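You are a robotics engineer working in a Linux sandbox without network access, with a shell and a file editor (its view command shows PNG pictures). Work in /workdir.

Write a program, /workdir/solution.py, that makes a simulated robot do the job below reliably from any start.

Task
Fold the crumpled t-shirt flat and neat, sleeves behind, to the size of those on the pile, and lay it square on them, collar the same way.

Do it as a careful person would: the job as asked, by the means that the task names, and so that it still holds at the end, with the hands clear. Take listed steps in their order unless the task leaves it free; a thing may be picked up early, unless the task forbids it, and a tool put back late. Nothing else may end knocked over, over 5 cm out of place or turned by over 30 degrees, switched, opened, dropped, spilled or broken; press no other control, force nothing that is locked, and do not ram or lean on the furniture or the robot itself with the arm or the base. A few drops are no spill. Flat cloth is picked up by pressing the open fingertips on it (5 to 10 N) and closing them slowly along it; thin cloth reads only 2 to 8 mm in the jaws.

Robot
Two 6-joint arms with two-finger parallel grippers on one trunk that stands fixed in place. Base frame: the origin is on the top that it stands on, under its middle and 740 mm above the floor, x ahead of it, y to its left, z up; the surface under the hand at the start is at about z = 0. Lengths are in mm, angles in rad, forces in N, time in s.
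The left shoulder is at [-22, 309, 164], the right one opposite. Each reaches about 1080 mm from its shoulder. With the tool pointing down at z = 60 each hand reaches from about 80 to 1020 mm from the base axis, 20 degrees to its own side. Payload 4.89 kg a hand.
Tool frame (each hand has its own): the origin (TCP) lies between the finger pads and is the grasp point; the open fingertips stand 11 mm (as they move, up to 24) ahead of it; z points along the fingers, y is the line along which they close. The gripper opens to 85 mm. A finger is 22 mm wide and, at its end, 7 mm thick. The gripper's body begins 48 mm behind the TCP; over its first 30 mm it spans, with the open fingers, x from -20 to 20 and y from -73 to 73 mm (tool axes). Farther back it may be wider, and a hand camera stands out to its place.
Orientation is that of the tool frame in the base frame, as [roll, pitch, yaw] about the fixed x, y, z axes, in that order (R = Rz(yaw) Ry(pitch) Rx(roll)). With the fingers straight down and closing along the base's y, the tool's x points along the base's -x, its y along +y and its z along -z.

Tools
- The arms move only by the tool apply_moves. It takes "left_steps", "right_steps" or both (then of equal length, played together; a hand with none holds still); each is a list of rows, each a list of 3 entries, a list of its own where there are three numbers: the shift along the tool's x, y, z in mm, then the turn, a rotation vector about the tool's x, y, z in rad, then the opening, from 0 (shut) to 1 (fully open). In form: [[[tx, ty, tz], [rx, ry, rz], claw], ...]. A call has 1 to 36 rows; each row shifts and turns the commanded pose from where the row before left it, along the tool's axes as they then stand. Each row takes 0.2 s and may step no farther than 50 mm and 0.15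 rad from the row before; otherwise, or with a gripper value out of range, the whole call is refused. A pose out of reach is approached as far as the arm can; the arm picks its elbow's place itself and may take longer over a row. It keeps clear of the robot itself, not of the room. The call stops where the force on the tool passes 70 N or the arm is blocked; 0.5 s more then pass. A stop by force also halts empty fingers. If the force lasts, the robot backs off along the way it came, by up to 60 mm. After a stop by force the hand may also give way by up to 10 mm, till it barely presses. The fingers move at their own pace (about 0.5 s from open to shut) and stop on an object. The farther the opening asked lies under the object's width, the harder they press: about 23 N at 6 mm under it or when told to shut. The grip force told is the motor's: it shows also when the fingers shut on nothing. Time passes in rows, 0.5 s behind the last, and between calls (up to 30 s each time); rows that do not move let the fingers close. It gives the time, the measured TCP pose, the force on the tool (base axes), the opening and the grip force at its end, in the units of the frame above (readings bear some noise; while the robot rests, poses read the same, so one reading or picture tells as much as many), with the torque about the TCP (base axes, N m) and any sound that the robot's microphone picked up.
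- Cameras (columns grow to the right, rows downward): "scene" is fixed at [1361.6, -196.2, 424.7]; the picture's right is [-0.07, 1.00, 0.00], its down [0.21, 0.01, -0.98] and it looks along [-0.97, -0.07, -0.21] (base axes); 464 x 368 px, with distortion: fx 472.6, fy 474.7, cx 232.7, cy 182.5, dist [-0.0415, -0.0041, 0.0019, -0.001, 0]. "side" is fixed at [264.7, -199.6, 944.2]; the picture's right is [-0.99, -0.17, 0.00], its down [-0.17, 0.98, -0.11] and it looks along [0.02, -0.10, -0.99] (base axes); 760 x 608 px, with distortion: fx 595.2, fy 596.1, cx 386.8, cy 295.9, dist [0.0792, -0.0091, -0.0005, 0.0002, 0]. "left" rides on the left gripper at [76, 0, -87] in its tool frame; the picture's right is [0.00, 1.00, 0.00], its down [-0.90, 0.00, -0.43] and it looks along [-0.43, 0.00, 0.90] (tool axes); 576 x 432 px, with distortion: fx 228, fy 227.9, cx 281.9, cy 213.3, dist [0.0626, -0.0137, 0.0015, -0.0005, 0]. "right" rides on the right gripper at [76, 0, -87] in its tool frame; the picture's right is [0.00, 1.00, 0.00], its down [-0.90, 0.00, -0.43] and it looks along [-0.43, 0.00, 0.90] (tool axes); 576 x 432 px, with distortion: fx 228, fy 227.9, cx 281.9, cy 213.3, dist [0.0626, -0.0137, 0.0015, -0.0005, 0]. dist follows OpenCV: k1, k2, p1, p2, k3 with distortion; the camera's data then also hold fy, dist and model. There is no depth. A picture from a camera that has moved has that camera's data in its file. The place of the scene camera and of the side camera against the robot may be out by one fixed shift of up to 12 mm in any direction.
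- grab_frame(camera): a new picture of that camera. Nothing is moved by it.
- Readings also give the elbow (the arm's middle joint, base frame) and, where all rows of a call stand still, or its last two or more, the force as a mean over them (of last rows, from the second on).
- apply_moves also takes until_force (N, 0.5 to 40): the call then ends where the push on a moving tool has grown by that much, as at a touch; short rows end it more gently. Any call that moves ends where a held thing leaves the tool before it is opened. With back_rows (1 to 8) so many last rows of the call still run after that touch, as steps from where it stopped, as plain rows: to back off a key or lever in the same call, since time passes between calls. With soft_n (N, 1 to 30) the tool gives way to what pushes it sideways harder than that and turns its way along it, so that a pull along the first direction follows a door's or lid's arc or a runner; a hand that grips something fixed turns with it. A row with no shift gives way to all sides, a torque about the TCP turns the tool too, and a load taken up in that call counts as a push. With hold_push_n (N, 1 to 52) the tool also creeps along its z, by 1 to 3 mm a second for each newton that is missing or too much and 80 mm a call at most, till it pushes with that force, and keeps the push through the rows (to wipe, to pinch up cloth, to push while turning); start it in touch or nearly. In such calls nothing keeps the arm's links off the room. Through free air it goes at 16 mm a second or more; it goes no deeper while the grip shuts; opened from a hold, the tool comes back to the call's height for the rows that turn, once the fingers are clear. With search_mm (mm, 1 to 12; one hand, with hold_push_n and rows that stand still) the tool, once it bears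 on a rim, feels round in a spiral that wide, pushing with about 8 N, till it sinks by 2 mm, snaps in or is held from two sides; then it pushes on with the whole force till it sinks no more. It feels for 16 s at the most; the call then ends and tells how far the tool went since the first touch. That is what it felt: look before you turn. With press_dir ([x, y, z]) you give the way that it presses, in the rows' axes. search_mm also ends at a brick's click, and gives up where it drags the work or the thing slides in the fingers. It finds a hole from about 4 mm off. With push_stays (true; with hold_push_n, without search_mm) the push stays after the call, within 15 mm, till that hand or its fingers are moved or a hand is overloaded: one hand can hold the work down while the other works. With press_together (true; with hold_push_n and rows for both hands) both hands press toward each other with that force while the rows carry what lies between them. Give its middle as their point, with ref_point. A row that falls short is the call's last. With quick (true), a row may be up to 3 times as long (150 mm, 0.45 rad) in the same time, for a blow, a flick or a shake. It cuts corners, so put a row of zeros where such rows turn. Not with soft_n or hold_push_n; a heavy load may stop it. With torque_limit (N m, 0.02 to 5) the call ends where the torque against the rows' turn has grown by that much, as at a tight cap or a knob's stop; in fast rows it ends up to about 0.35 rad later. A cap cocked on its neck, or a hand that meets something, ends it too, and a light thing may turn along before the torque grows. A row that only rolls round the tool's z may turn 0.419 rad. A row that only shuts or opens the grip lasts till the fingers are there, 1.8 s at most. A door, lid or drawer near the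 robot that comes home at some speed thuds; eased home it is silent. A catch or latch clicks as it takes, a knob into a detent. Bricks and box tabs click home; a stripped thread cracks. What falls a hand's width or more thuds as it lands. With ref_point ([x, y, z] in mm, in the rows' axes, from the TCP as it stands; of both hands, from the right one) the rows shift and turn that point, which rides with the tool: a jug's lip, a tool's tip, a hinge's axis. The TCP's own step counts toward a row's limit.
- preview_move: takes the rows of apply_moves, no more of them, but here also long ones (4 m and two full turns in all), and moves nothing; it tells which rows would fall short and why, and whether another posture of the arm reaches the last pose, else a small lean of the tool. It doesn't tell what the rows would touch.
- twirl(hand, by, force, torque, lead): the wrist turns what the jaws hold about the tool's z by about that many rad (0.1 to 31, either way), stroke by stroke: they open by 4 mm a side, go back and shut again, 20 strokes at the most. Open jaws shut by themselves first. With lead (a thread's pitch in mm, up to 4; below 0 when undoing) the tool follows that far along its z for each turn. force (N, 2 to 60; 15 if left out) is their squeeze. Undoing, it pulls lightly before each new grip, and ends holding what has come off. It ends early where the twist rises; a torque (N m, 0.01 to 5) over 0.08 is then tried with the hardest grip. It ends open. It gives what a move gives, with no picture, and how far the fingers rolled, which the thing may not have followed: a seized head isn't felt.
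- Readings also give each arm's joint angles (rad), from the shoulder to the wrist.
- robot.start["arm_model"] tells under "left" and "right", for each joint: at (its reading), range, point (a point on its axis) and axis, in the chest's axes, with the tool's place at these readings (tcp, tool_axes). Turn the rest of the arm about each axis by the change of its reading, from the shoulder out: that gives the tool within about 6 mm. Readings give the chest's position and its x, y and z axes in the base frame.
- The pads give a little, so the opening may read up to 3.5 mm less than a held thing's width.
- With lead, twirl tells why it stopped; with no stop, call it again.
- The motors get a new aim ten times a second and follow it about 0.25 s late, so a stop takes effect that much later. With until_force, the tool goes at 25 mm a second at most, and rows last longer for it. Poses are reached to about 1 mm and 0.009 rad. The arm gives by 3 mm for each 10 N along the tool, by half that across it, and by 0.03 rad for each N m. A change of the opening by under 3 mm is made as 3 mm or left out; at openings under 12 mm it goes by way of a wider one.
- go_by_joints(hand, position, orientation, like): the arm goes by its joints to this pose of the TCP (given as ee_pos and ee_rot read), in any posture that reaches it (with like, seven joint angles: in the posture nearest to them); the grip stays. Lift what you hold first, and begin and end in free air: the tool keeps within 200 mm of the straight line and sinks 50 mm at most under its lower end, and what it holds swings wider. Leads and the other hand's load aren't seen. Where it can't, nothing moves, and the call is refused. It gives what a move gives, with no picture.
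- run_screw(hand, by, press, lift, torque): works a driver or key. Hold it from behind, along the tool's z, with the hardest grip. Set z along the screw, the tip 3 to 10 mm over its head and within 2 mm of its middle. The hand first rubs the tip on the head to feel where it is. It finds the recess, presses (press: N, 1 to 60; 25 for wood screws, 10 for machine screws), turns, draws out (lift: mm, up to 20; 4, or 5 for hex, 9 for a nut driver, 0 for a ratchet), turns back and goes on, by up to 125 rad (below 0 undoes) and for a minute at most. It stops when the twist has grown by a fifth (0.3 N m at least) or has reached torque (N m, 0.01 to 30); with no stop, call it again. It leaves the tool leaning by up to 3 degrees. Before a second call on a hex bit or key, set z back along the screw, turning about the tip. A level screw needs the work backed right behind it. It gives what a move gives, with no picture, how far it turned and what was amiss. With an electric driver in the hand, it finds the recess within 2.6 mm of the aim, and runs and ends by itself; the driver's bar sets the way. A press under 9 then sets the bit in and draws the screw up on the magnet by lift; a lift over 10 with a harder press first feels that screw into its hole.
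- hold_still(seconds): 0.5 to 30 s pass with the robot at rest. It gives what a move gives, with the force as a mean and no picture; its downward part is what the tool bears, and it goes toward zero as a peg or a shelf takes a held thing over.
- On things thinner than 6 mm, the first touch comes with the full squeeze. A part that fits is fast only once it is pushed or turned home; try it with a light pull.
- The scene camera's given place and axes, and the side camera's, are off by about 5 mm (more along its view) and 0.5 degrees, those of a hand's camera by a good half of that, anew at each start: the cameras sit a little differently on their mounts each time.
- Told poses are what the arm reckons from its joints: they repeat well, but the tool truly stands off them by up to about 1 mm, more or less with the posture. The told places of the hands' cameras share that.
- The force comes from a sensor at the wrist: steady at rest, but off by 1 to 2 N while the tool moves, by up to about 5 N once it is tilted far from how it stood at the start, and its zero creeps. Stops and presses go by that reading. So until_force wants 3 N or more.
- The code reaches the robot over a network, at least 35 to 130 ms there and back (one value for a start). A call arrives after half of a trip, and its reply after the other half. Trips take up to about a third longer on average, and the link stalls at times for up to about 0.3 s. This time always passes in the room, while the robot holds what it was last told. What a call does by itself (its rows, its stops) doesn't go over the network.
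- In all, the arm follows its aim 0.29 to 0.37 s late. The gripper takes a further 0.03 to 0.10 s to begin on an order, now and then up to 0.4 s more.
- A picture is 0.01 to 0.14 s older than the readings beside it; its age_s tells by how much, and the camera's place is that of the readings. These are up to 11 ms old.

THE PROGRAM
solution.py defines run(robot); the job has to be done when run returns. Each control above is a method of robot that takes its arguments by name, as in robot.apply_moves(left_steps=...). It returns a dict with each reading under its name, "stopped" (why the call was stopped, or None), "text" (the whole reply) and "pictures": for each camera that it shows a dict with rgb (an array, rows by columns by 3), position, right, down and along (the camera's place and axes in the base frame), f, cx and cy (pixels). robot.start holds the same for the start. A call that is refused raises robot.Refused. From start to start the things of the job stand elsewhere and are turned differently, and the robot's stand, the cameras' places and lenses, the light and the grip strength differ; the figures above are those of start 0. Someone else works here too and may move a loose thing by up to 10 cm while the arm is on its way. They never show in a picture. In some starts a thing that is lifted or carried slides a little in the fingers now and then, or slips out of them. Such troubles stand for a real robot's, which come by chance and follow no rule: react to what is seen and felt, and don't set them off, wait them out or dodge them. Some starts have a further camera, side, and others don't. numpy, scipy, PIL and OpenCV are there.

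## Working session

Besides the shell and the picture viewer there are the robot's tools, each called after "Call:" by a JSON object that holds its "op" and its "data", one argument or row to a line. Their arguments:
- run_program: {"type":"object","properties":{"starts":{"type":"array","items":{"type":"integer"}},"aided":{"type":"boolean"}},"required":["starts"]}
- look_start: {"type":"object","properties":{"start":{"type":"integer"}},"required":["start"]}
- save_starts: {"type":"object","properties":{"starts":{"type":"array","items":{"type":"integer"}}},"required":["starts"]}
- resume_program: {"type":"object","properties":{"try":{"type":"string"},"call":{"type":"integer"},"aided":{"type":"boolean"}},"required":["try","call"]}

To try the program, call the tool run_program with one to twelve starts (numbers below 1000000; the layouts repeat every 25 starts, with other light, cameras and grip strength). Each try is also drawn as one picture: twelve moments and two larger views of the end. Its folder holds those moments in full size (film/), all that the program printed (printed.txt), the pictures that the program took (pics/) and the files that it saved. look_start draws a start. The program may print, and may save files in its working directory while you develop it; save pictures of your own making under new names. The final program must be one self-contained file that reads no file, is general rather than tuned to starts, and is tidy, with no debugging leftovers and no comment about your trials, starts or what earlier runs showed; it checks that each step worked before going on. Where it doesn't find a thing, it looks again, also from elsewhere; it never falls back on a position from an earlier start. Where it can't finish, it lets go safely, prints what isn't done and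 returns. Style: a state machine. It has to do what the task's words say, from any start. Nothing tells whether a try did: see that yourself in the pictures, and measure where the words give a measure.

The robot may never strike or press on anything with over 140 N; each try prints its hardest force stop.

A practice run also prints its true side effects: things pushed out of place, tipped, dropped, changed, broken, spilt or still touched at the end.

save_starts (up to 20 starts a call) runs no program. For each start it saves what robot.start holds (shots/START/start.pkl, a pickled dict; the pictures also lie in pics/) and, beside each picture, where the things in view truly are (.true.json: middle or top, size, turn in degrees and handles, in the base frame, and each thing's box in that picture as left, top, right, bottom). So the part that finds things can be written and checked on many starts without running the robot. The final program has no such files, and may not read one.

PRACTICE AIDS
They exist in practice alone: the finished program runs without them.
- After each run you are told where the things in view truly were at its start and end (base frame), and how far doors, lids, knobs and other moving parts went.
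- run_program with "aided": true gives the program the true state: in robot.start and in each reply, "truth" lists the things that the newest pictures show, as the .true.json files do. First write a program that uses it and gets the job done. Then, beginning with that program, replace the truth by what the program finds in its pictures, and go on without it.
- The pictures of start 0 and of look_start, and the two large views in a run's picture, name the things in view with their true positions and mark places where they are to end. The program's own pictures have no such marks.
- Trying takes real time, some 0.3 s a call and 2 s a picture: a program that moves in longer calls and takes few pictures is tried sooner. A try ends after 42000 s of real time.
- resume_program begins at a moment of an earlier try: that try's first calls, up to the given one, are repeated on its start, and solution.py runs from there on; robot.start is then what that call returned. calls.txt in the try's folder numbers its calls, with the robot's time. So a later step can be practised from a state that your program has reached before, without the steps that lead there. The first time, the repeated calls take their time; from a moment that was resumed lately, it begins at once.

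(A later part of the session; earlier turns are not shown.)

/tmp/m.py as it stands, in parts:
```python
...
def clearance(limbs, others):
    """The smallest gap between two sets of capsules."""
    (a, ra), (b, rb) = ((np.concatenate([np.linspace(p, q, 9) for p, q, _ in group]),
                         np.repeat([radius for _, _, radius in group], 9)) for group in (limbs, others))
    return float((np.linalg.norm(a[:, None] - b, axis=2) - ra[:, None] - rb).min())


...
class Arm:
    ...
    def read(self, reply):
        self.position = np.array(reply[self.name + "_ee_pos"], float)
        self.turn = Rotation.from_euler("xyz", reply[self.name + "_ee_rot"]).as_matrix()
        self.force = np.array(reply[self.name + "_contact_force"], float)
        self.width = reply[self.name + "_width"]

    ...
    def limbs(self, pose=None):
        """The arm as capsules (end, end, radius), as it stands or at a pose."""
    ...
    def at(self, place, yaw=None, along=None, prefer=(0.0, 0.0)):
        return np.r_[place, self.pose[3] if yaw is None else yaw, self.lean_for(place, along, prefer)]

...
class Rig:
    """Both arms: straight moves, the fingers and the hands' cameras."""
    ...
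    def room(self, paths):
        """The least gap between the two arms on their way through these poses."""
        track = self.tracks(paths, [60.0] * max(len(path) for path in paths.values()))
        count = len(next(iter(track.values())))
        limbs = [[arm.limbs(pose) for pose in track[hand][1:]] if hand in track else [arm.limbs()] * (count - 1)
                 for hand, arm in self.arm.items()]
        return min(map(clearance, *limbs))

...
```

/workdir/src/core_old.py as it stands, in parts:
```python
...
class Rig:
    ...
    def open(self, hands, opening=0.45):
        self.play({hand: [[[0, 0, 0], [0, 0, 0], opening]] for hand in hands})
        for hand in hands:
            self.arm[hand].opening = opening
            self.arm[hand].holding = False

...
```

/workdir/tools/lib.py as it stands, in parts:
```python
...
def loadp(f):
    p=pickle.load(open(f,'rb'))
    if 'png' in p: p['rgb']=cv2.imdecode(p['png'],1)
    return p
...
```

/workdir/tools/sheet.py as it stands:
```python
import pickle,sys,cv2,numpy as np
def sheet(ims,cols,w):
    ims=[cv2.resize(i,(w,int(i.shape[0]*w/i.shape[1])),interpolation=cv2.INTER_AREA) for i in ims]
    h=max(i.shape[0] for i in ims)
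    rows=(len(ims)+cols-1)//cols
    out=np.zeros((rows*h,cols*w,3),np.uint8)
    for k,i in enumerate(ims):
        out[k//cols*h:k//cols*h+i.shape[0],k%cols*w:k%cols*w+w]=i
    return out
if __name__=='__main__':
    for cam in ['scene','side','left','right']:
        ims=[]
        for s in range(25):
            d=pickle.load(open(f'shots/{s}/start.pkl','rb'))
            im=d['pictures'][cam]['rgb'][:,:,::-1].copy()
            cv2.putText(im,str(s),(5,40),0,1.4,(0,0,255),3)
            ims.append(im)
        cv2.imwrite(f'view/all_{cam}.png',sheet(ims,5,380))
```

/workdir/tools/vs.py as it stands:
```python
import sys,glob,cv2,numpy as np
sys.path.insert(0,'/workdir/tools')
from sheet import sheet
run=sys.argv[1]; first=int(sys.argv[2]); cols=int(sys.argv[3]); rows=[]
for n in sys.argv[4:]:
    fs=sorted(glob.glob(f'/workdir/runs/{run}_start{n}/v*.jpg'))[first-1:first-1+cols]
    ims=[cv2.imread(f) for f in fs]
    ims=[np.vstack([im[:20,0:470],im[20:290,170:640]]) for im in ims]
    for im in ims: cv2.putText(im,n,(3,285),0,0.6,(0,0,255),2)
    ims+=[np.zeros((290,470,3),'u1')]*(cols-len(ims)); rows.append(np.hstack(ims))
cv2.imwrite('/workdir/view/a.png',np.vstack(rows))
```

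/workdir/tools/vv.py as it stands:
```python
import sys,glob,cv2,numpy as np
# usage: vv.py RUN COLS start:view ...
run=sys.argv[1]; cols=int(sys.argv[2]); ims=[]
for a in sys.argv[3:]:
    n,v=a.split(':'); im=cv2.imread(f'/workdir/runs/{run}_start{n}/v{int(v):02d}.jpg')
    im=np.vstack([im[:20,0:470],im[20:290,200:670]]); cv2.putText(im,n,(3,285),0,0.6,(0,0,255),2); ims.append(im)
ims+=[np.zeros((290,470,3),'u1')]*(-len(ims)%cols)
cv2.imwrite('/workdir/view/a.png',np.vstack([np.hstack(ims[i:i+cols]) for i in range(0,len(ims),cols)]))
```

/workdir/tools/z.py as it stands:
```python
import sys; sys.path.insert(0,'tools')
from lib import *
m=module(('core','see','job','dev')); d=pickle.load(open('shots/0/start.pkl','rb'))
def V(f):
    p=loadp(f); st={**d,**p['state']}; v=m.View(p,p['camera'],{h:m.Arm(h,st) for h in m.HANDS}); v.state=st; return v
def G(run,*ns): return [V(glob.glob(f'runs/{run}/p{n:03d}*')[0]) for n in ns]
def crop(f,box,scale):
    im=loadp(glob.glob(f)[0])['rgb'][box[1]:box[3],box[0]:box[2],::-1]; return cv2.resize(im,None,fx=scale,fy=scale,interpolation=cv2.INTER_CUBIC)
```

View /workdir/view/a.png

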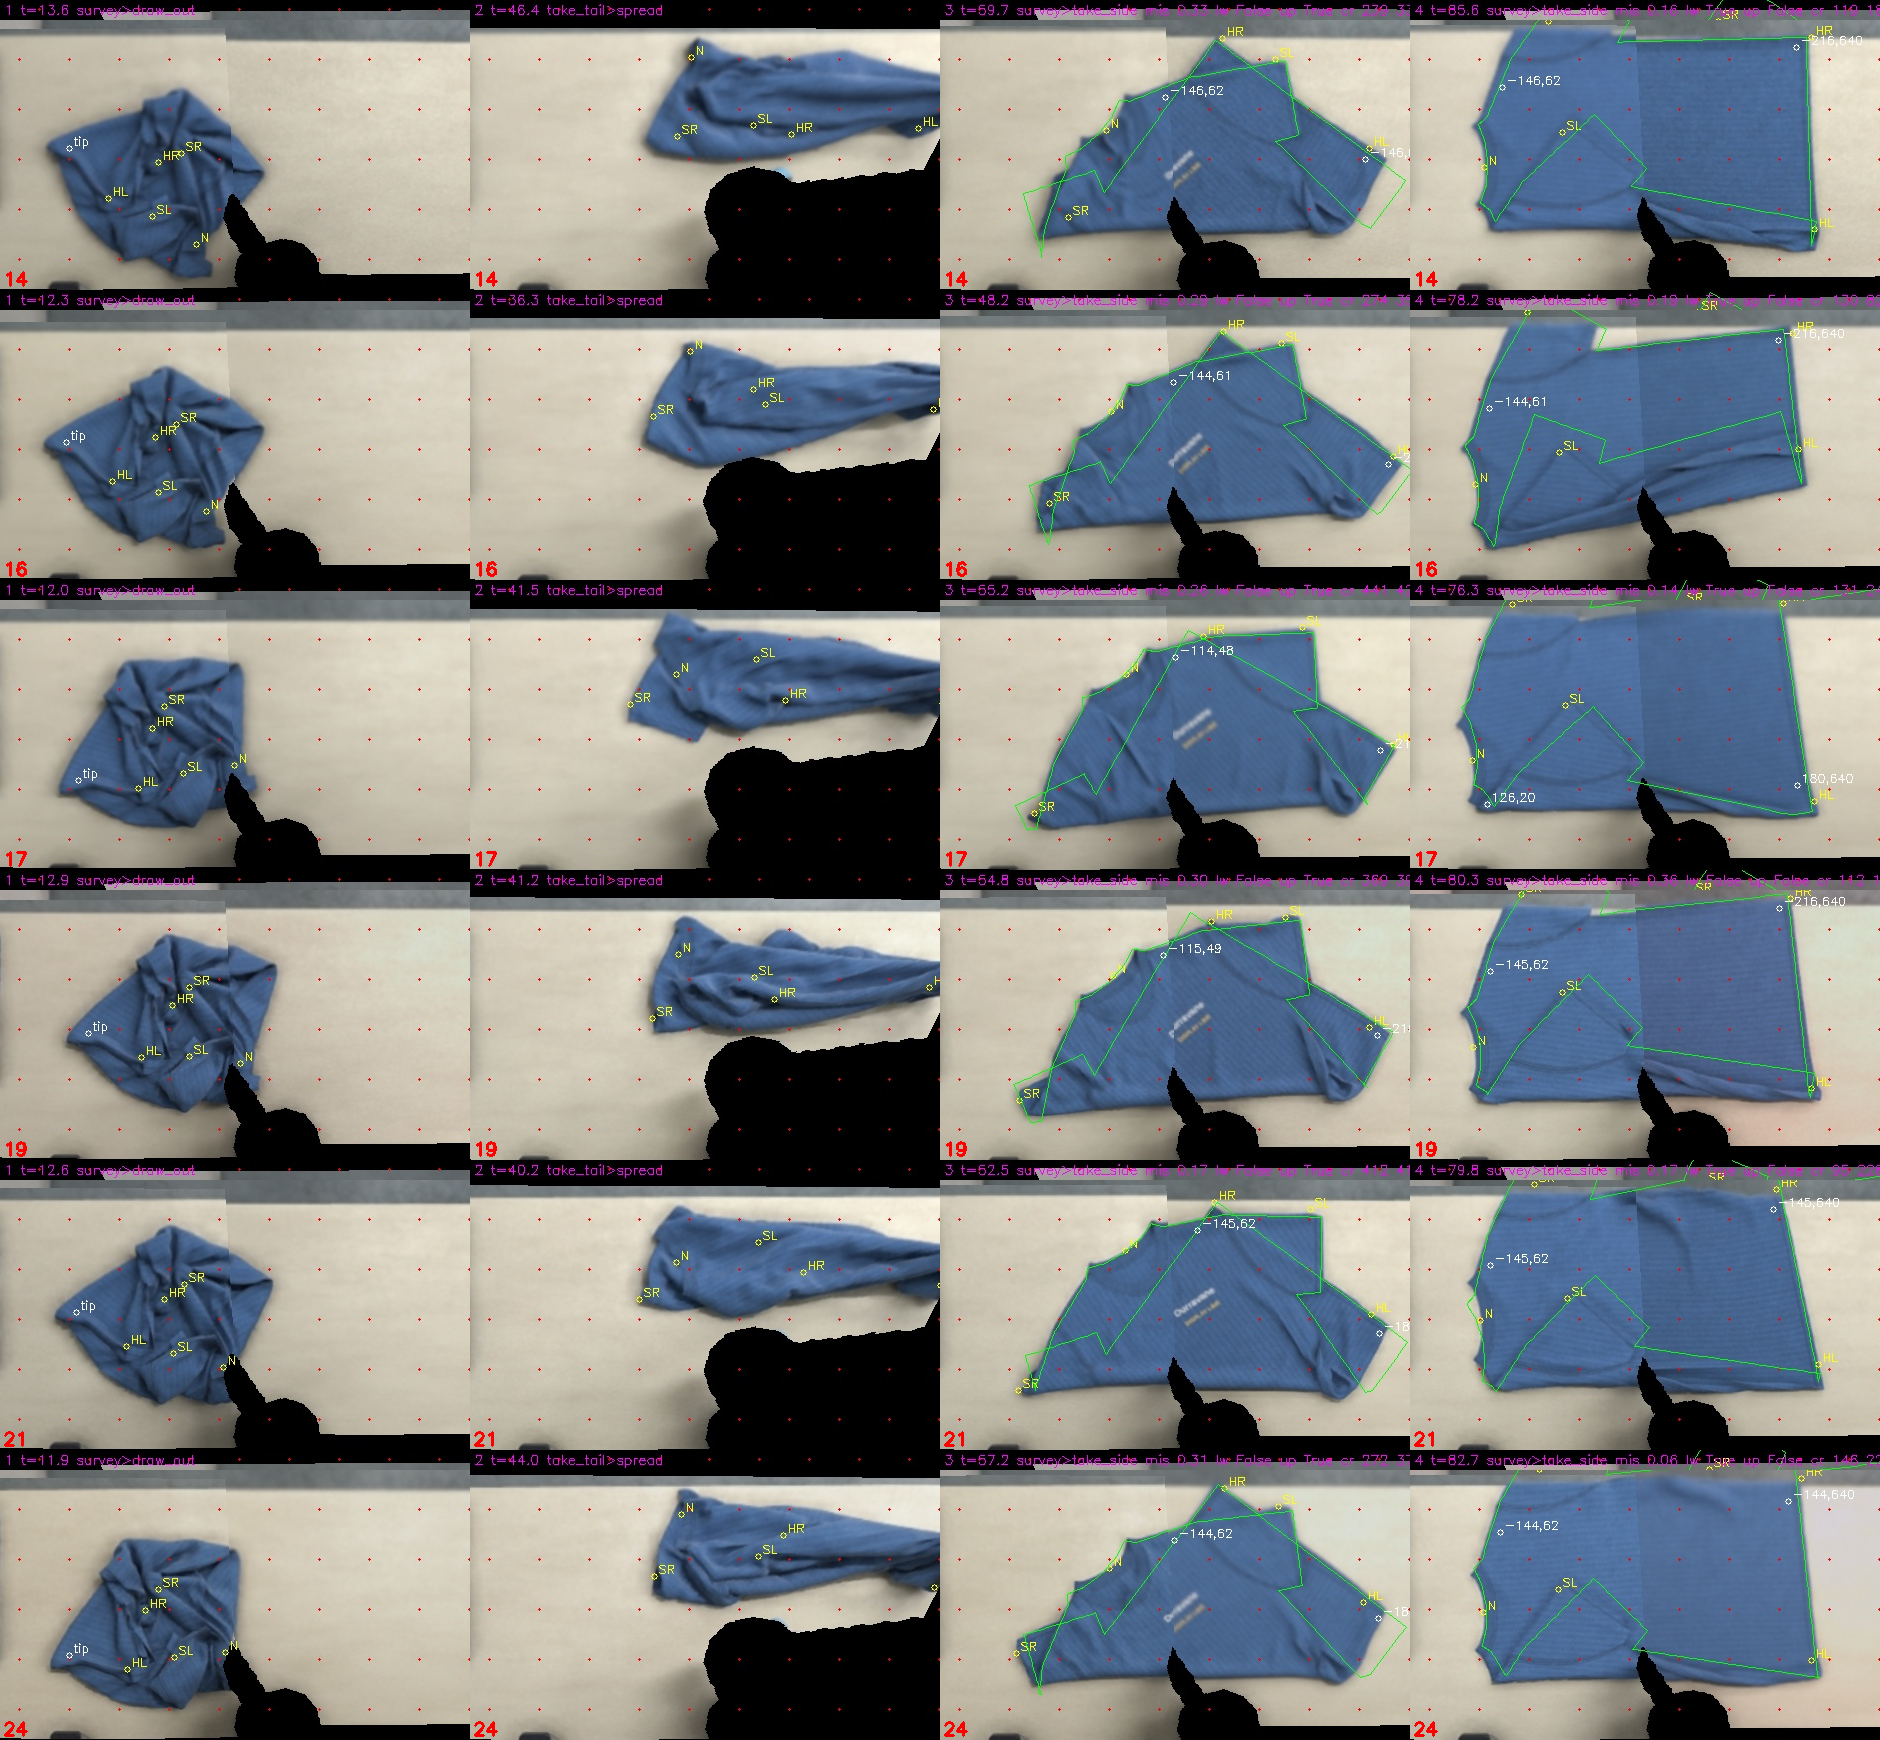

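```bash
cd /workdir && python3 tools/vv.py 020 4 44:3 45:3 45:4 46:3 46:4 47:3 48:3 48:4 49:3 49:4 40:6 40:7 46:6 46:7 39:6 42:6; for n in 38 39 40 41 42 43 44 45 46 47 48 49; do echo "== $n"; awk '/-- take_side/{c++} c==1&&/take_side|spread/&&/^#/' runs/020_start$n/log.txt | grep -v pic | head -9 | cut -d' ' -f1,4- | cut -c1-120 | grep 'push\|spread' | head -5; done
```

```text
== 38
#29 t=54.1 take_side n=9 push L[158 -119 28] w4.4 F[-1.1 -0.4 7.9] R[482 -297 26] w2.3 F[-1.2 -0.3 5.9] 
#31 t=59.3 take_side n=9 push L[158 -119 28] w4.4 F[-1.1 -0.4 7.9] R[476 -298 26] w3.1 F[-0.7 1.0 7.6] 
#32 t=62.2 spread n=11  L[604 -150 568] w4.0 F[-2.0 -2.5 0.1] R[603 -549 567] w3.1 F[0.4 3.8 -0.7] 
#33 t=63.1 spread n=1  L[604 -139 567] w4.0 F[-2.4 -7.1 0.0] R[604 -560 568] w3.1 F[0.6 8.5 -0.5] 
#34 t=68.2 spread n=22  L[182 -230 37] w3.6 F[0.5 -6.1 3.1] R[165 -648 34] w3.1 F[2.0 7.1 0.5] 
== 39
#30 t=70.9 take_side n=9 push L[168 -100 29] w7.9 F[-0.1 -1.7 6.9] R[465 -368 29] w6.4 F[-2.3 -0.3 6.7] 
#31 t=74.0 spread n=11  L[603 -123 567] w6.4 F[-0.2 -1.5 -1.8] R[602 -575 567] w3.5 F[-0.6 0.9 -1.0] 
#32 t=75.0 spread n=1  L[602 -101 567] w5.9 F[-0.6 -7.3 -0.1] R[602 -598 567] w3.5 F[-0.3 5.6 -0.9] 
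#33 t=80.3 spread n=23  L[196 -225 36] w4.0 F[0.8 -2.9 -0.3] R[199 -718 34] w3.5 F[0.1 2.1 0.7] 
#34 t=81.5 spread n=1  L[196 -224 35] w36.1 F[0.3 -0.8 0.1] R[199 -720 34] w35.6 F[-0.4 -0.7 0.0] 
== 40
#30 t=67.2 take_side n=9 push L[188 -101 30] w7.6 F[0.2 -0.9 6.6] R[484 -370 28] w7.1 F[-1.7 0.3 6.7] 
#31 t=70.0 spread n=10  L[602 -129 568] w2.3 F[0.5 -3.3 1.9] R[601 -568 568] w3.6 F[-0.5 3.1 -0.9] 
#32 t=71.1 spread n=1  L[602 -117 568] w2.3 F[0.0 -8.3 2.0] R[602 -579 568] w3.6 F[-0.6 7.9 -1.1] 
#33 t=76.5 spread n=23  L[196 -239 36] w2.3 F[1.2 -5.6 0.6] R[200 -698 35] w3.6 F[1.5 5.6 3.1] 
#34 t=78.1 spread n=1  L[196 -240 37] w35.3 F[0.4 -1.6 0.6] R[200 -697 35] w35.7 F[-0.3 1.9 0.4] 
== 41
#30 t=72.4 take_side n=9 push L[164 -97 28] w8.8 F[-0.7 0.3 6.4] R[451 -413 28] w7.3 F[-1.0 -0.2 7.8] 
#31 t=75.6 spread n=11  L[601 -108 568] w0.0 F[-2.5 0.0 1.4] R[599 -591 567] w4.5 F[-0.1 0.3 -1.4] STOP stopped in row 1
#48 t=125.9 spread n=13  L[600 -144 568] w3.5 F[-3.2 -1.4 0.2] R[599 -553 573] w5.6 F[0.8 1.9 -0.9] 
#49 t=127.6 spread n=1  L[600 -120 568] w3.5 F[-2.3 -3.3 -0.1] R[599 -576 572] w2.8 F[0.9 4.3 -0.5] 
#50 t=132.8 spread n=22  L[171 -100 37] w3.5 F[1.2 -2.8 2.2] R[172 -554 38] w2.8 F[2.1 3.9 0.1] 
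== 42
#29 t=61.5 take_side n=9 push L[179 -102 30] w4.7 F[-0.8 1.4 8.4] R[471 -382 29] w7.6 F[-0.1 -0.8 6.0] 
#30 t=64.3 spread n=10  L[604 -125 568] w4.3 F[-1.1 -1.8 -1.4] R[605 -572 567] w4.7 F[0.1 3.4 -0.7] 
#31 t=65.7 spread n=1  L[605 -112 567] w0.0 F[-0.5 2.6 -0.4] R[604 -587 568] w4.7 F[0.2 -0.1 -1.4] STOP stopped in row 1
#48 t=106.5 spread n=11  L[605 -89 566] w6.5 F[-0.9 1.8 -1.1] R[602 -609 570] w2.2 F[-0.3 0.6 -0.4] 
#49 t=107.5 spread n=1  L[604 -66 567] w6.5 F[-0.7 0.8 -0.6] R[602 -633 570] w2.2 F[0.1 0.6 -1.2] 
== 43
#29 t=59.8 take_side n=9 push L[160 -121 30] w6.7 F[-0.9 -0.8 7.1] R[484 -295 26] w3.1 F[0.4 0.1 6.9] 
#30 t=62.6 spread n=11  L[605 -133 567] w2.7 F[1.0 -6.4 -0.7] R[604 -561 570] w3.1 F[0.0 7.3 -0.7] 
#31 t=67.7 spread n=22  L[176 -216 36] w2.7 F[2.1 -5.6 2.6] R[192 -640 35] w3.1 F[0.4 5.9 0.3] 
#32 t=69.4 spread n=1  L[176 -216 37] w35.7 F[0.5 -0.6 0.7] R[192 -639 35] w35.9 F[0.0 0.8 0.2] 
== 44
#29 t=67.6 take_side n=9 push L[175 -100 30] w6.5 F[0.0 -0.9 7.1] R[484 -360 28] w3.7 F[-1.1 0.2 7.7] 
#30 t=70.6 spread n=10  L[601 -130 567] w3.7 F[-2.2 -4.6 -1.8] R[599 -567 568] w3.1 F[0.0 4.1 -0.9] 
#31 t=75.8 spread n=22  L[182 -240 36] w3.7 F[2.0 -3.0 3.3] R[199 -672 36] w3.7 F[1.7 2.6 3.9] 
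#32 t=77.5 spread n=1  L[182 -240 36] w35.6 F[-0.1 -0.4 0.2] R[199 -672 36] w35.3 F[0.4 0.1 0.1] 
== 45
#29 t=57.1 take_side n=9 push L[172 -104 28] w5.6 F[0.6 -0.8 7.9] R[471 -382 29] w2.4 F[-1.8 0.2 6.9] 
#31 t=62.4 take_side n=9 push L[172 -104 28] w5.6 F[0.5 -0.6 7.7] R[466 -382 30] w2.4 F[-1.1 0.2 8.0] 
#33 t=67.2 take_side n=10 push L[172 -104 28] w5.6 F[0.7 -0.7 7.7] R[460 -382 30] w3.2 F[-0.5 -1.2 8.2] 
#34 t=70.0 spread n=10  L[602 -119 569] w5.2 F[1.4 0.0 1.2] R[600 -578 567] w2.8 F[-0.2 3.6 0.1] 
#35 t=71.0 spread n=1  L[601 -99 569] w5.2 F[0.7 -9.7 0.7] R[600 -599 567] w2.8 F[0.4 17.5 -0.8] 
== 46
#30 t=73.4 take_side n=9 push L[166 -136 29] w4.7 F[0.0 -0.4 7.0] R[492 -245 26] w2.1 F[-1.1 0.5 6.0] 
#32 t=78.2 take_side n=9 push L[166 -136 29] w4.7 F[0.1 -0.3 6.9] R[486 -246 26] w3.1 F[0.0 0.4 8.3] 
#33 t=81.8 spread n=11  L[606 -145 567] w1.6 F[3.3 -1.0 -1.0] R[603 -553 567] w3.1 F[-0.4 0.7 -0.7] 
#34 t=82.7 spread n=1  L[605 -123 567] w1.6 F[2.9 -5.9 -0.7] R[603 -576 566] w3.1 F[-0.1 5.6 -0.7] 
#35 t=88.0 spread n=23  L[175 -178 36] w1.6 F[1.0 -3.9 0.6] R[137 -624 33] w2.9 F[1.3 4.0 0.2] 
== 47
#29 t=62.7 take_side n=9 push L[176 -100 29] w8.8 F[-0.6 -1.0 7.4] R[476 -366 26] w3.1 F[-1.2 0.3 6.0] 
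#30 t=65.4 spread n=10  L[602 -128 568] w4.0 F[-2.4 -3.7 -0.6] R[602 -571 568] w3.1 F[0.3 4.6 -0.7] 
#31 t=70.4 spread n=22  L[200 -233 38] w4.0 F[1.6 -2.7 2.1] R[200 -672 35] w3.1 F[0.9 3.1 1.4] 
#32 t=71.5 spread n=1  L[198 -232 35] w35.9 F[0.3 -0.2 0.2] R[200 -673 35] w35.9 F[0.2 -0.2 -0.4] 
== 48
#29 t=64.5 take_side n=9 push L[177 -104 32] w7.6 F[-1.1 -0.5 7.3] R[476 -386 27] w3.2 F[-2.2 -0.4 6.5] 
#30 t=67.3 spread n=10  L[602 -116 569] w3.6 F[-0.2 -3.7 -0.8] R[601 -580 568] w3.2 F[0.2 5.3 0.0] 
#31 t=72.5 spread n=22  L[167 -217 39] w3.2 F[1.9 -1.9 7.7] R[198 -674 35] w3.2 F[0.3 2.3 1.2] 
#32 t=74.9 spread n=1  L[167 -218 41] w36.4 F[-0.4 0.5 0.4] R[198 -674 35] w36.0 F[-0.4 -0.5 -0.1] 
#44 t=107.0 spread n=11  L[603 -62 566] w2.0 F[-0.1 0.6 -0.3] R[598 -637 569] w3.6 F[0.1 0.9 -0.1] 
== 49
#29 t=64.6 take_side n=9 push L[163 -108 27] w4.4 F[1.1 -0.3 5.6] R[472 -350 28] w6.8 F[-0.2 -0.5 6.5] 
#30 t=68.3 spread n=11  L[601 -122 568] w4.4 F[-1.0 -1.9 -1.3] R[600 -575 568] w2.8 F[0.3 1.6 -0.3] 
#31 t=69.2 spread n=1  L[600 -100 568] w4.4 F[-0.4 -8.0 -1.4] R[600 -597 567] w2.8 F[0.8 7.9 0.3] 
#32 t=74.4 spread n=22  L[181 -208 36] w4.4 F[1.8 -5.9 0.9] R[199 -701 34] w2.8 F[1.1 6.0 0.6] 
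#33 t=76.0 spread n=1  L[180 -209 36] w36.4 F[0.3 -0.2 0.3] R[198 -701 34] w36.0 F[0.4 -0.3 0.4] 
```

View /workdir/view/a.png

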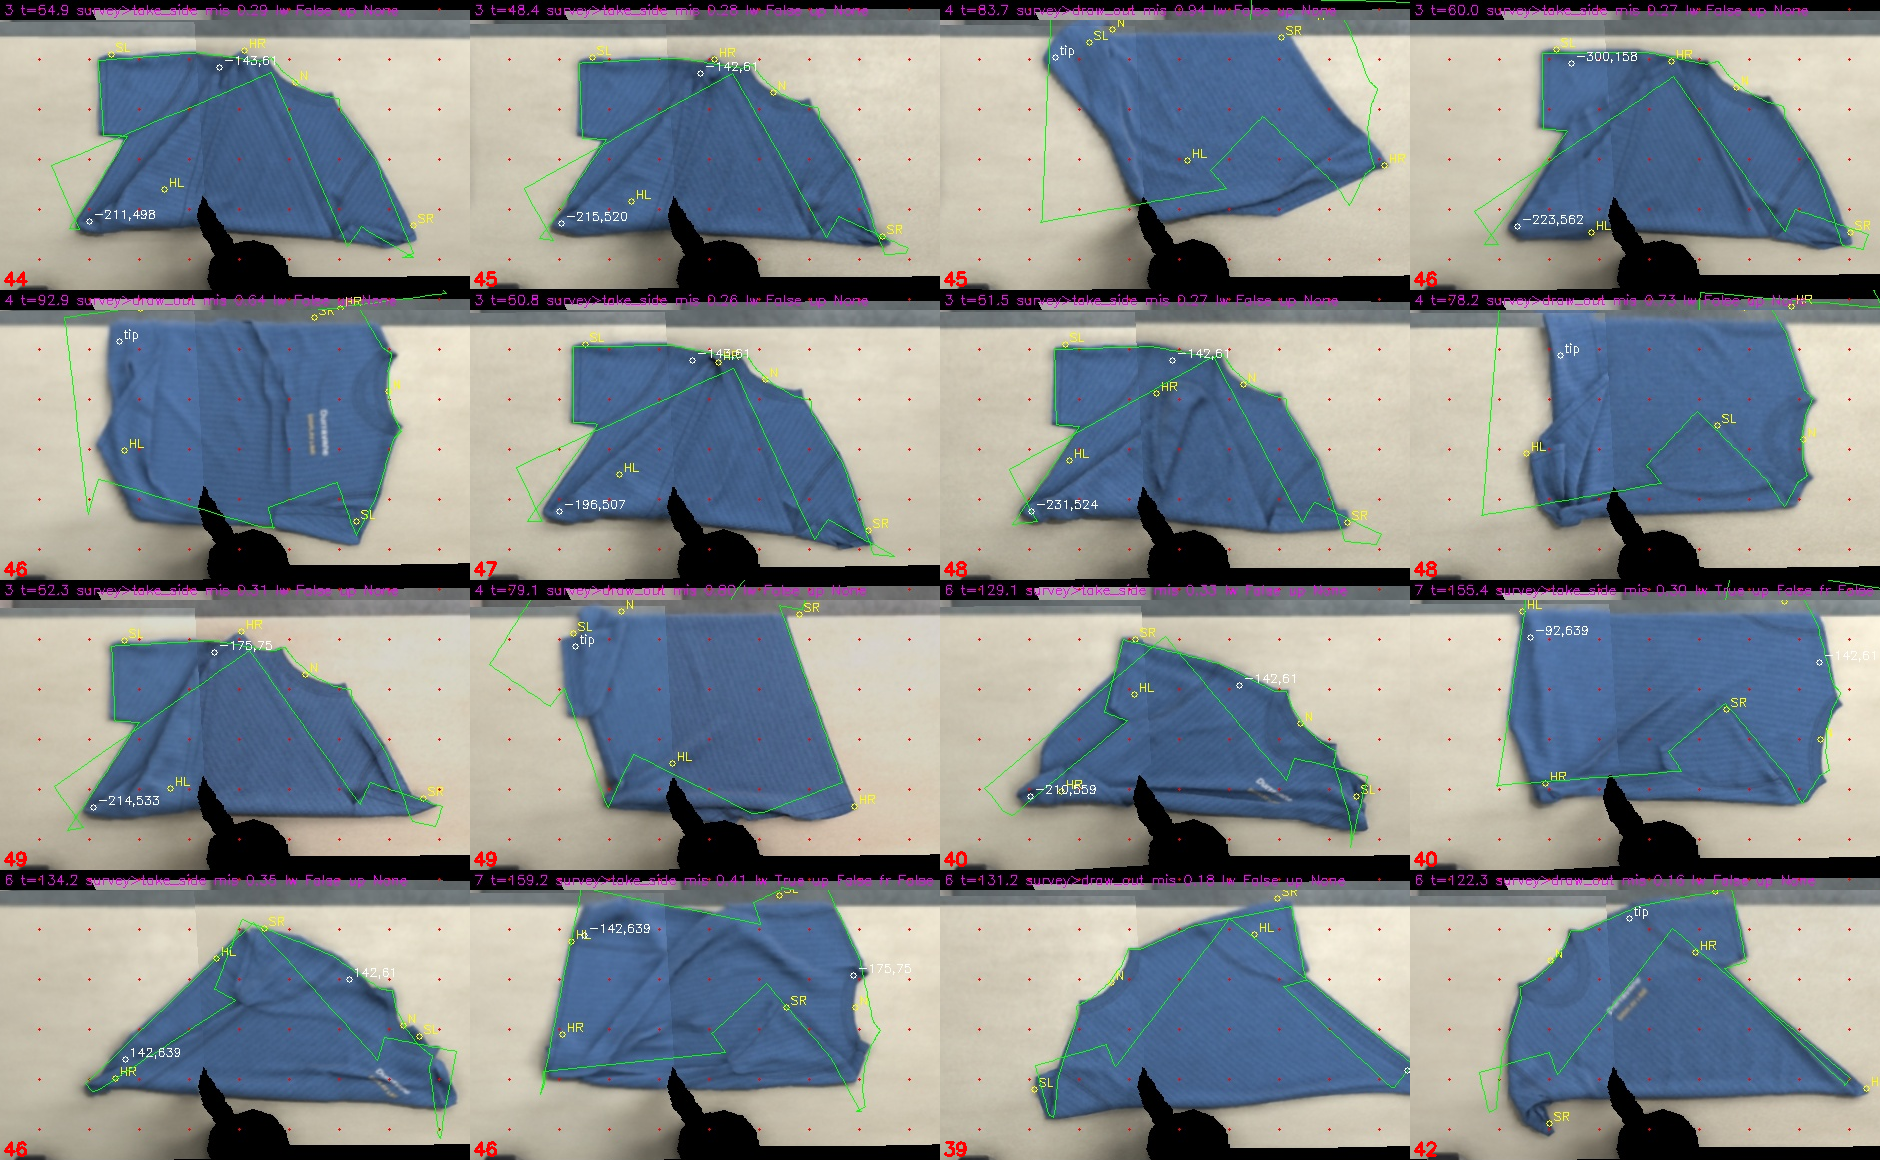

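```bash
cd /workdir && python3 tools/vs.py 019 2 4 25 29 36 27 ; for n in 25 29 36 27; do echo "== $n"; grep -v '^#\|^--\|text:' runs/019_start$n/log.txt | cut -c1-200 | sed -n 4,14p; done
```

```text
== 25
   1 t=12.7 survey>draw_out
   2 t=46.2 take_ends>spread
   halves [[2.11, 4.0, 364.0], [2.08, 0.0, 322.0]] 1.0
   3 t=60.5 survey>draw_out mis 0.34 lw False up None
   4 t=92.3 take_ends>spread
   halves [[2.63, 65.0, 358.0], [2.63, 65.0, 338.0]] 1.0
   5 t=106.1 survey>draw_out mis 0.85 lw False up None
   6 t=132.9 take_ends>spread
   halves [[0.73, 51.0, 414.0], [0.73, 51.0, 414.0]] 0.97
   7 t=146.3 survey>draw_out mis 0.18 lw False up None
   8 t=173.0 take_ends>spread
== 29
   1 t=13.1 survey>draw_out
   2 t=46.8 take_ends>spread
   halves [[-2.1, 17.0, 312.0], [-2.1, 17.0, 345.0]] 1.0
   3 t=61.3 survey>draw_out mis 0.30 lw False up None
   4 t=93.6 take_ends>spread
   halves [[2.79, 19.0, 335.0], [2.75, 75.0, 297.0]] 1.015
   5 t=107.8 survey>take_side mis 0.18 lw False up None
   halves [[-3.26, 161.0, 339.0], [-3.26, 161.0, 339.0]] 1.0
   6 t=133.6 survey>take_side mis 0.11 lw True up False pr False cr [197. 115.]
   halves [[-3.04, 122.0, 331.0], [-3.08, 124.0, 331.0]] 1.015
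   7 t=154.0 survey>take_side mis 0.14 lw True up True pr False cr [ 87. 147.]
== 36
   1 t=12.9 survey>draw_out
   2 t=51.5 take_ends>spread
   halves [[-2.07, 41.0, 298.0], [-2.07, 41.0, 323.0]] 0.985
   3 t=66.1 survey>take_side mis 0.18 lw False up None
   halves [[-2.1, 40.0, 293.0], [-2.06, 40.0, 325.0]] 0.97
   4 t=98.9 survey>draw_out mis 0.20 lw False up None
   5 t=129.1 take_ends>spread
   halves [[-2.3, 41.0, 399.0], [-2.31, 41.0, 403.0]] 1.0
   6 t=142.9 survey>draw_out mis 0.15 lw False up None
   7 t=176.9 take_ends>spread
   halves [[-0.75, 4.0, 314.0], [-0.75, -21.0, 370.0]] 0.97
== 27
   1 t=13.7 survey>draw_out
   2 t=47.0 take_ends>spread
   halves [[-2.19, 87.0, 297.0], [-2.19, 87.0, 388.0]] 0.985
   3 t=62.2 survey>draw_out mis 0.24 lw False up None
   4 t=93.4 take_ends>spread
   halves [[0.67, 10.0, 377.0], [0.59, -15.0, 362.0]] 0.985
   5 t=111.0 survey>draw_out mis 0.18 lw False up None
   6 t=141.9 take_ends>spread
   halves [[1.63, 86.0, 203.0], [1.63, 86.0, 203.0]] 0.97
   7 t=156.9 survey>draw_out mis 0.30 lw False up None
END Enough()
```

View /workdir/view/a.png

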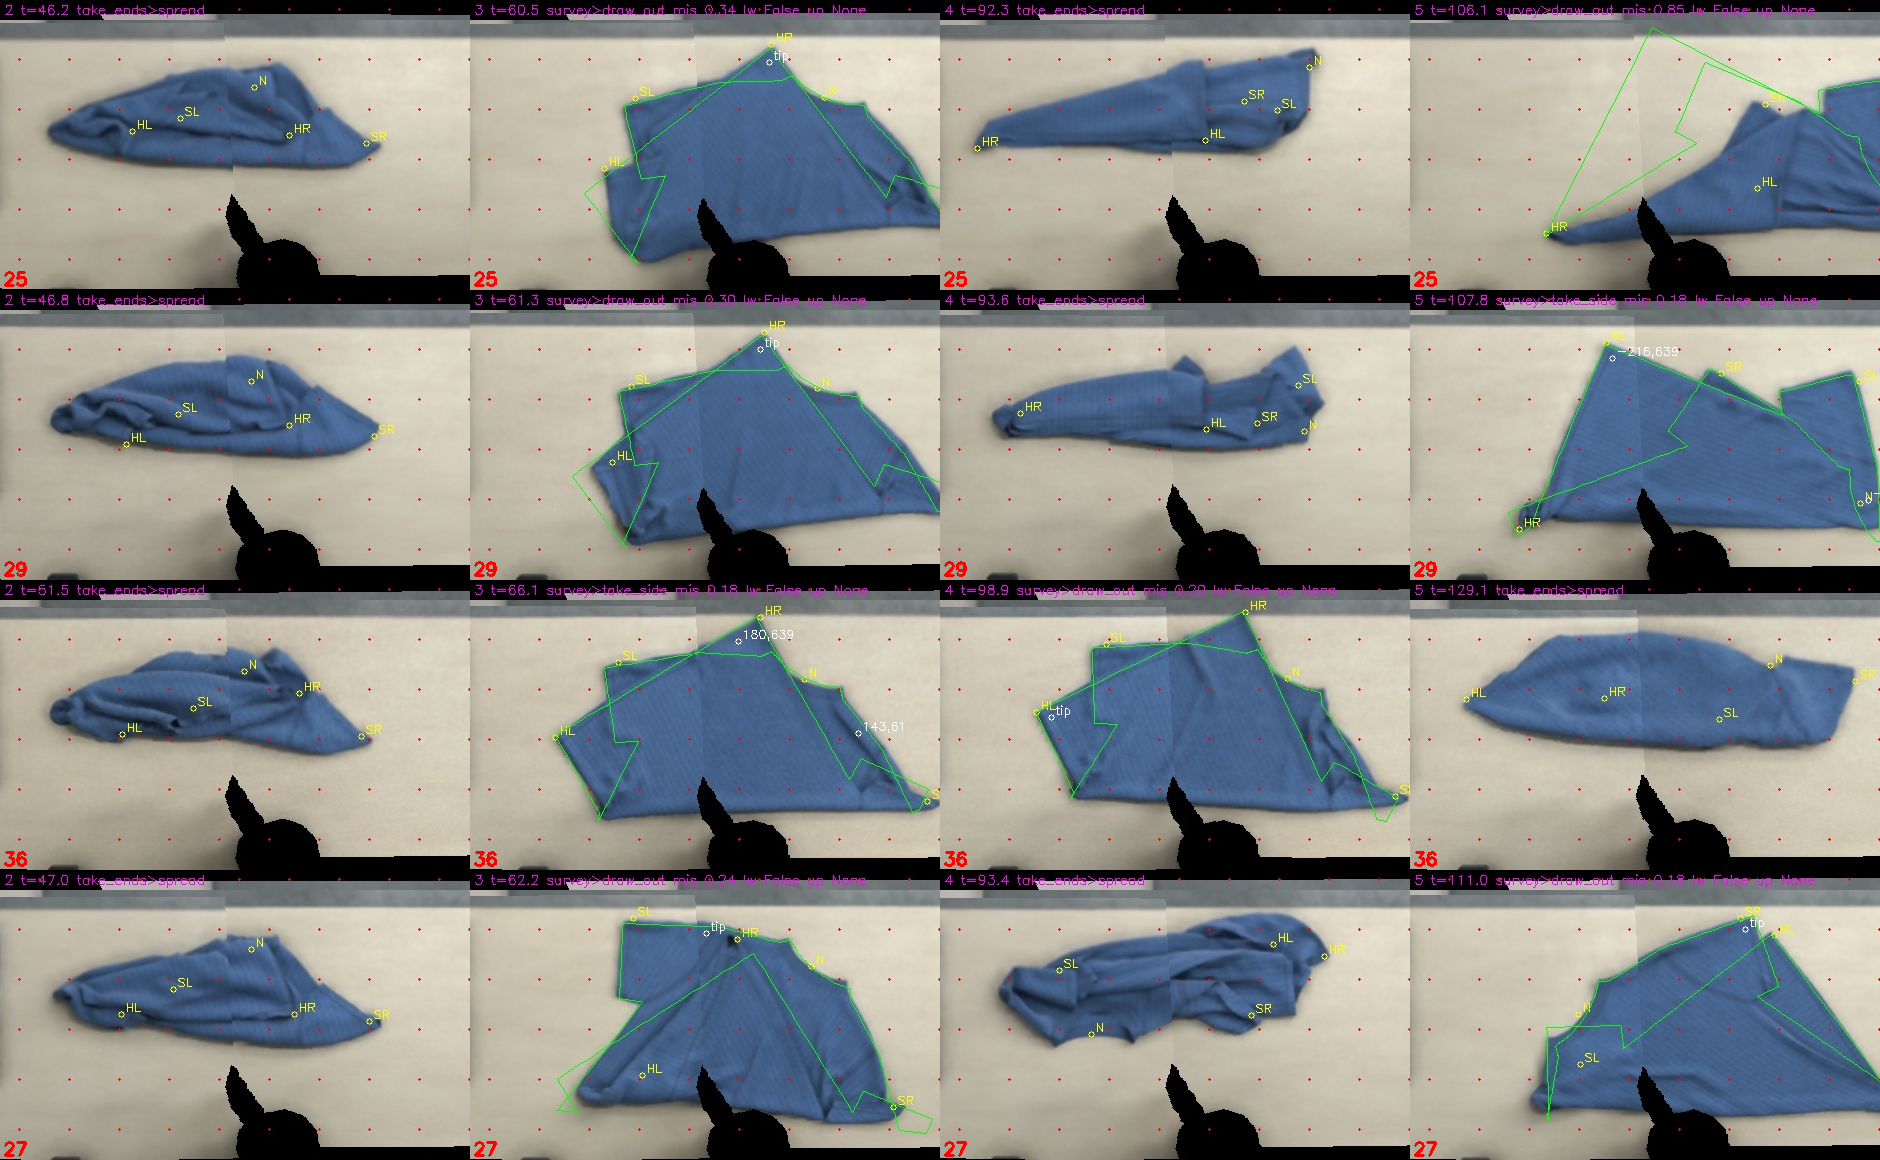

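```bash
cd /workdir && cat > tools/t21.py <<'EOF'
exec(open('tools/z.py').read())
for n in (38,43,44,47,39,40,46,48,49,45):
    run=f'020_start{n}'
    fs=sorted(glob.glob(f'runs/{run}/p0*survey*'))
    st=None
    for f in fs[-2:]:
        st={**d,**loadp(f)['state']}
    rig=m.Rig(type('R',(),{'start':st}))
    L,R=rig['left'].limbs(),rig['right'].limbs()
    if n in (38,43,44,47):
        c=[(round(m.clearance([a],[b])),i,j) for i,a in enumerate(L) for j,b in enumerate(R)]
        print(n,rig['left'].pose.round(2),rig['right'].pose.round(2),sorted(c)[:3])
        for hand in m.HANDS:
            a=rig[hand]
            print('   ',hand,[(dv,round(rig.room({hand:[a.at(a.pose[:3]+dv,prefer=a.pose[4:])]}))) for dv in ([0,0,60],[0,60,0],[0,-60,0],[60,0,0])])
rig=m.Rig(type('R',(),{'start':d}))
for ly in (-100,-130,-160,-200,-230):
    for lx,rx,span in ((172,172,590),(204,138,590),(172,172,700),(172,172,450)):
      o=[]
      for z in (37,112):
        l=rig['left'].at([lx,ly,z],-m.QUARTER,along=(1,0)); r=rig['right'].at([rx,ly-span,z],-m.QUARTER,along=(1,0))
        o.append(round(m.clearance(rig['left'].limbs(l),rig['right'].limbs(r))))
      print(ly,lx,rx,span,o,end=' | ')
    print()
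EOF
python3 tools/t21.py
```

```text
38 [ 180.5  -227.9    88.5    -1.57   -0.      0.  ] [ 1.651e+02 -6.490e+02  7.970e+01 -1.570e+00 -2.400e-01 -0.000e+00] [(-22, 7, 2), (-14, 6, 2), (56, 7, 1)]
    left [([0, 0, 60], -45), ([0, 60, 0], 31), ([0, -60, 0], -78), ([60, 0, 0], -6)]
    right [([0, 0, 60], -55), ([0, 60, 0], -37), ([0, -60, 0], 24), ([60, 0, 0], -17)]
43 [ 1.756e+02 -2.156e+02  8.870e+01 -1.580e+00  1.000e-02 -0.000e+00] [ 1.911e+02 -6.394e+02  8.650e+01 -1.570e+00 -1.900e-01  0.000e+00] [(-22, 7, 2), (-13, 6, 2), (60, 7, 1)]
    left [([0, 0, 60], -46), ([0, 60, 0], 31), ([0, -60, 0], -77), ([60, 0, 0], -5)]
    right [([0, 0, 60], -53), ([0, 60, 0], -39), ([0, -60, 0], 25), ([60, 0, 0], -12)]
44 [ 182.1  -240.     87.6    -1.57   -0.     -0.  ] [ 1.985e+02 -6.720e+02  8.820e+01 -1.570e+00  1.000e-02 -0.000e+00] [(-20, 7, 2), (-12, 6, 2), (59, 7, 1)]
    left [([0, 0, 60], -43), ([0, 60, 0], 33), ([0, -60, 0], -74), ([60, 0, 0], -10)]
    right [([0, 0, 60], -50), ([0, 60, 0], -42), ([0, -60, 0], 24), ([60, 0, 0], -20)]
47 [ 198.3  -232.     91.1    -1.57   -0.      0.  ] [ 199.8  -672.1    98.8    -1.57   -0.     -0.  ] [(-24, 7, 2), (-13, 6, 2), (65, 7, 1)]
    left [([0, 0, 60], -48), ([0, 60, 0], 31), ([0, -60, 0], -76), ([60, 0, 0], -3)]
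    right [([0, 0, 60], -51), ([0, 60, 0], -45), ([0, -60, 0], 24), ([60, 0, 0], -16)]
-100 172 172 590 [182, 101] | -100 204 138 590 [190, 98] | -100 172 172 700 [203, 195] | -100 172 172 450 [104, 50] | 
-130 172 172 590 [170, 105] | -130 204 138 590 [180, 107] | -130 172 172 700 [175, 170] | -130 172 172 450 [84, 21] | 
-160 172 172 590 [147, 101] | -160 204 138 590 [161, 106] | -160 172 172 700 [145, 139] | -160 172 172 450 [68, -6] | 
-200 172 172 590 [106, 90] | -200 204 138 590 [119, 95] | -200 172 172 700 [105, 99] | -200 172 172 450 [54, -27] | 
-230 172 172 590 [76, 70] | -230 204 138 590 [88, 83] | -230 172 172 700 [75, 69] | -230 172 172 450 [53, -22] | 
```

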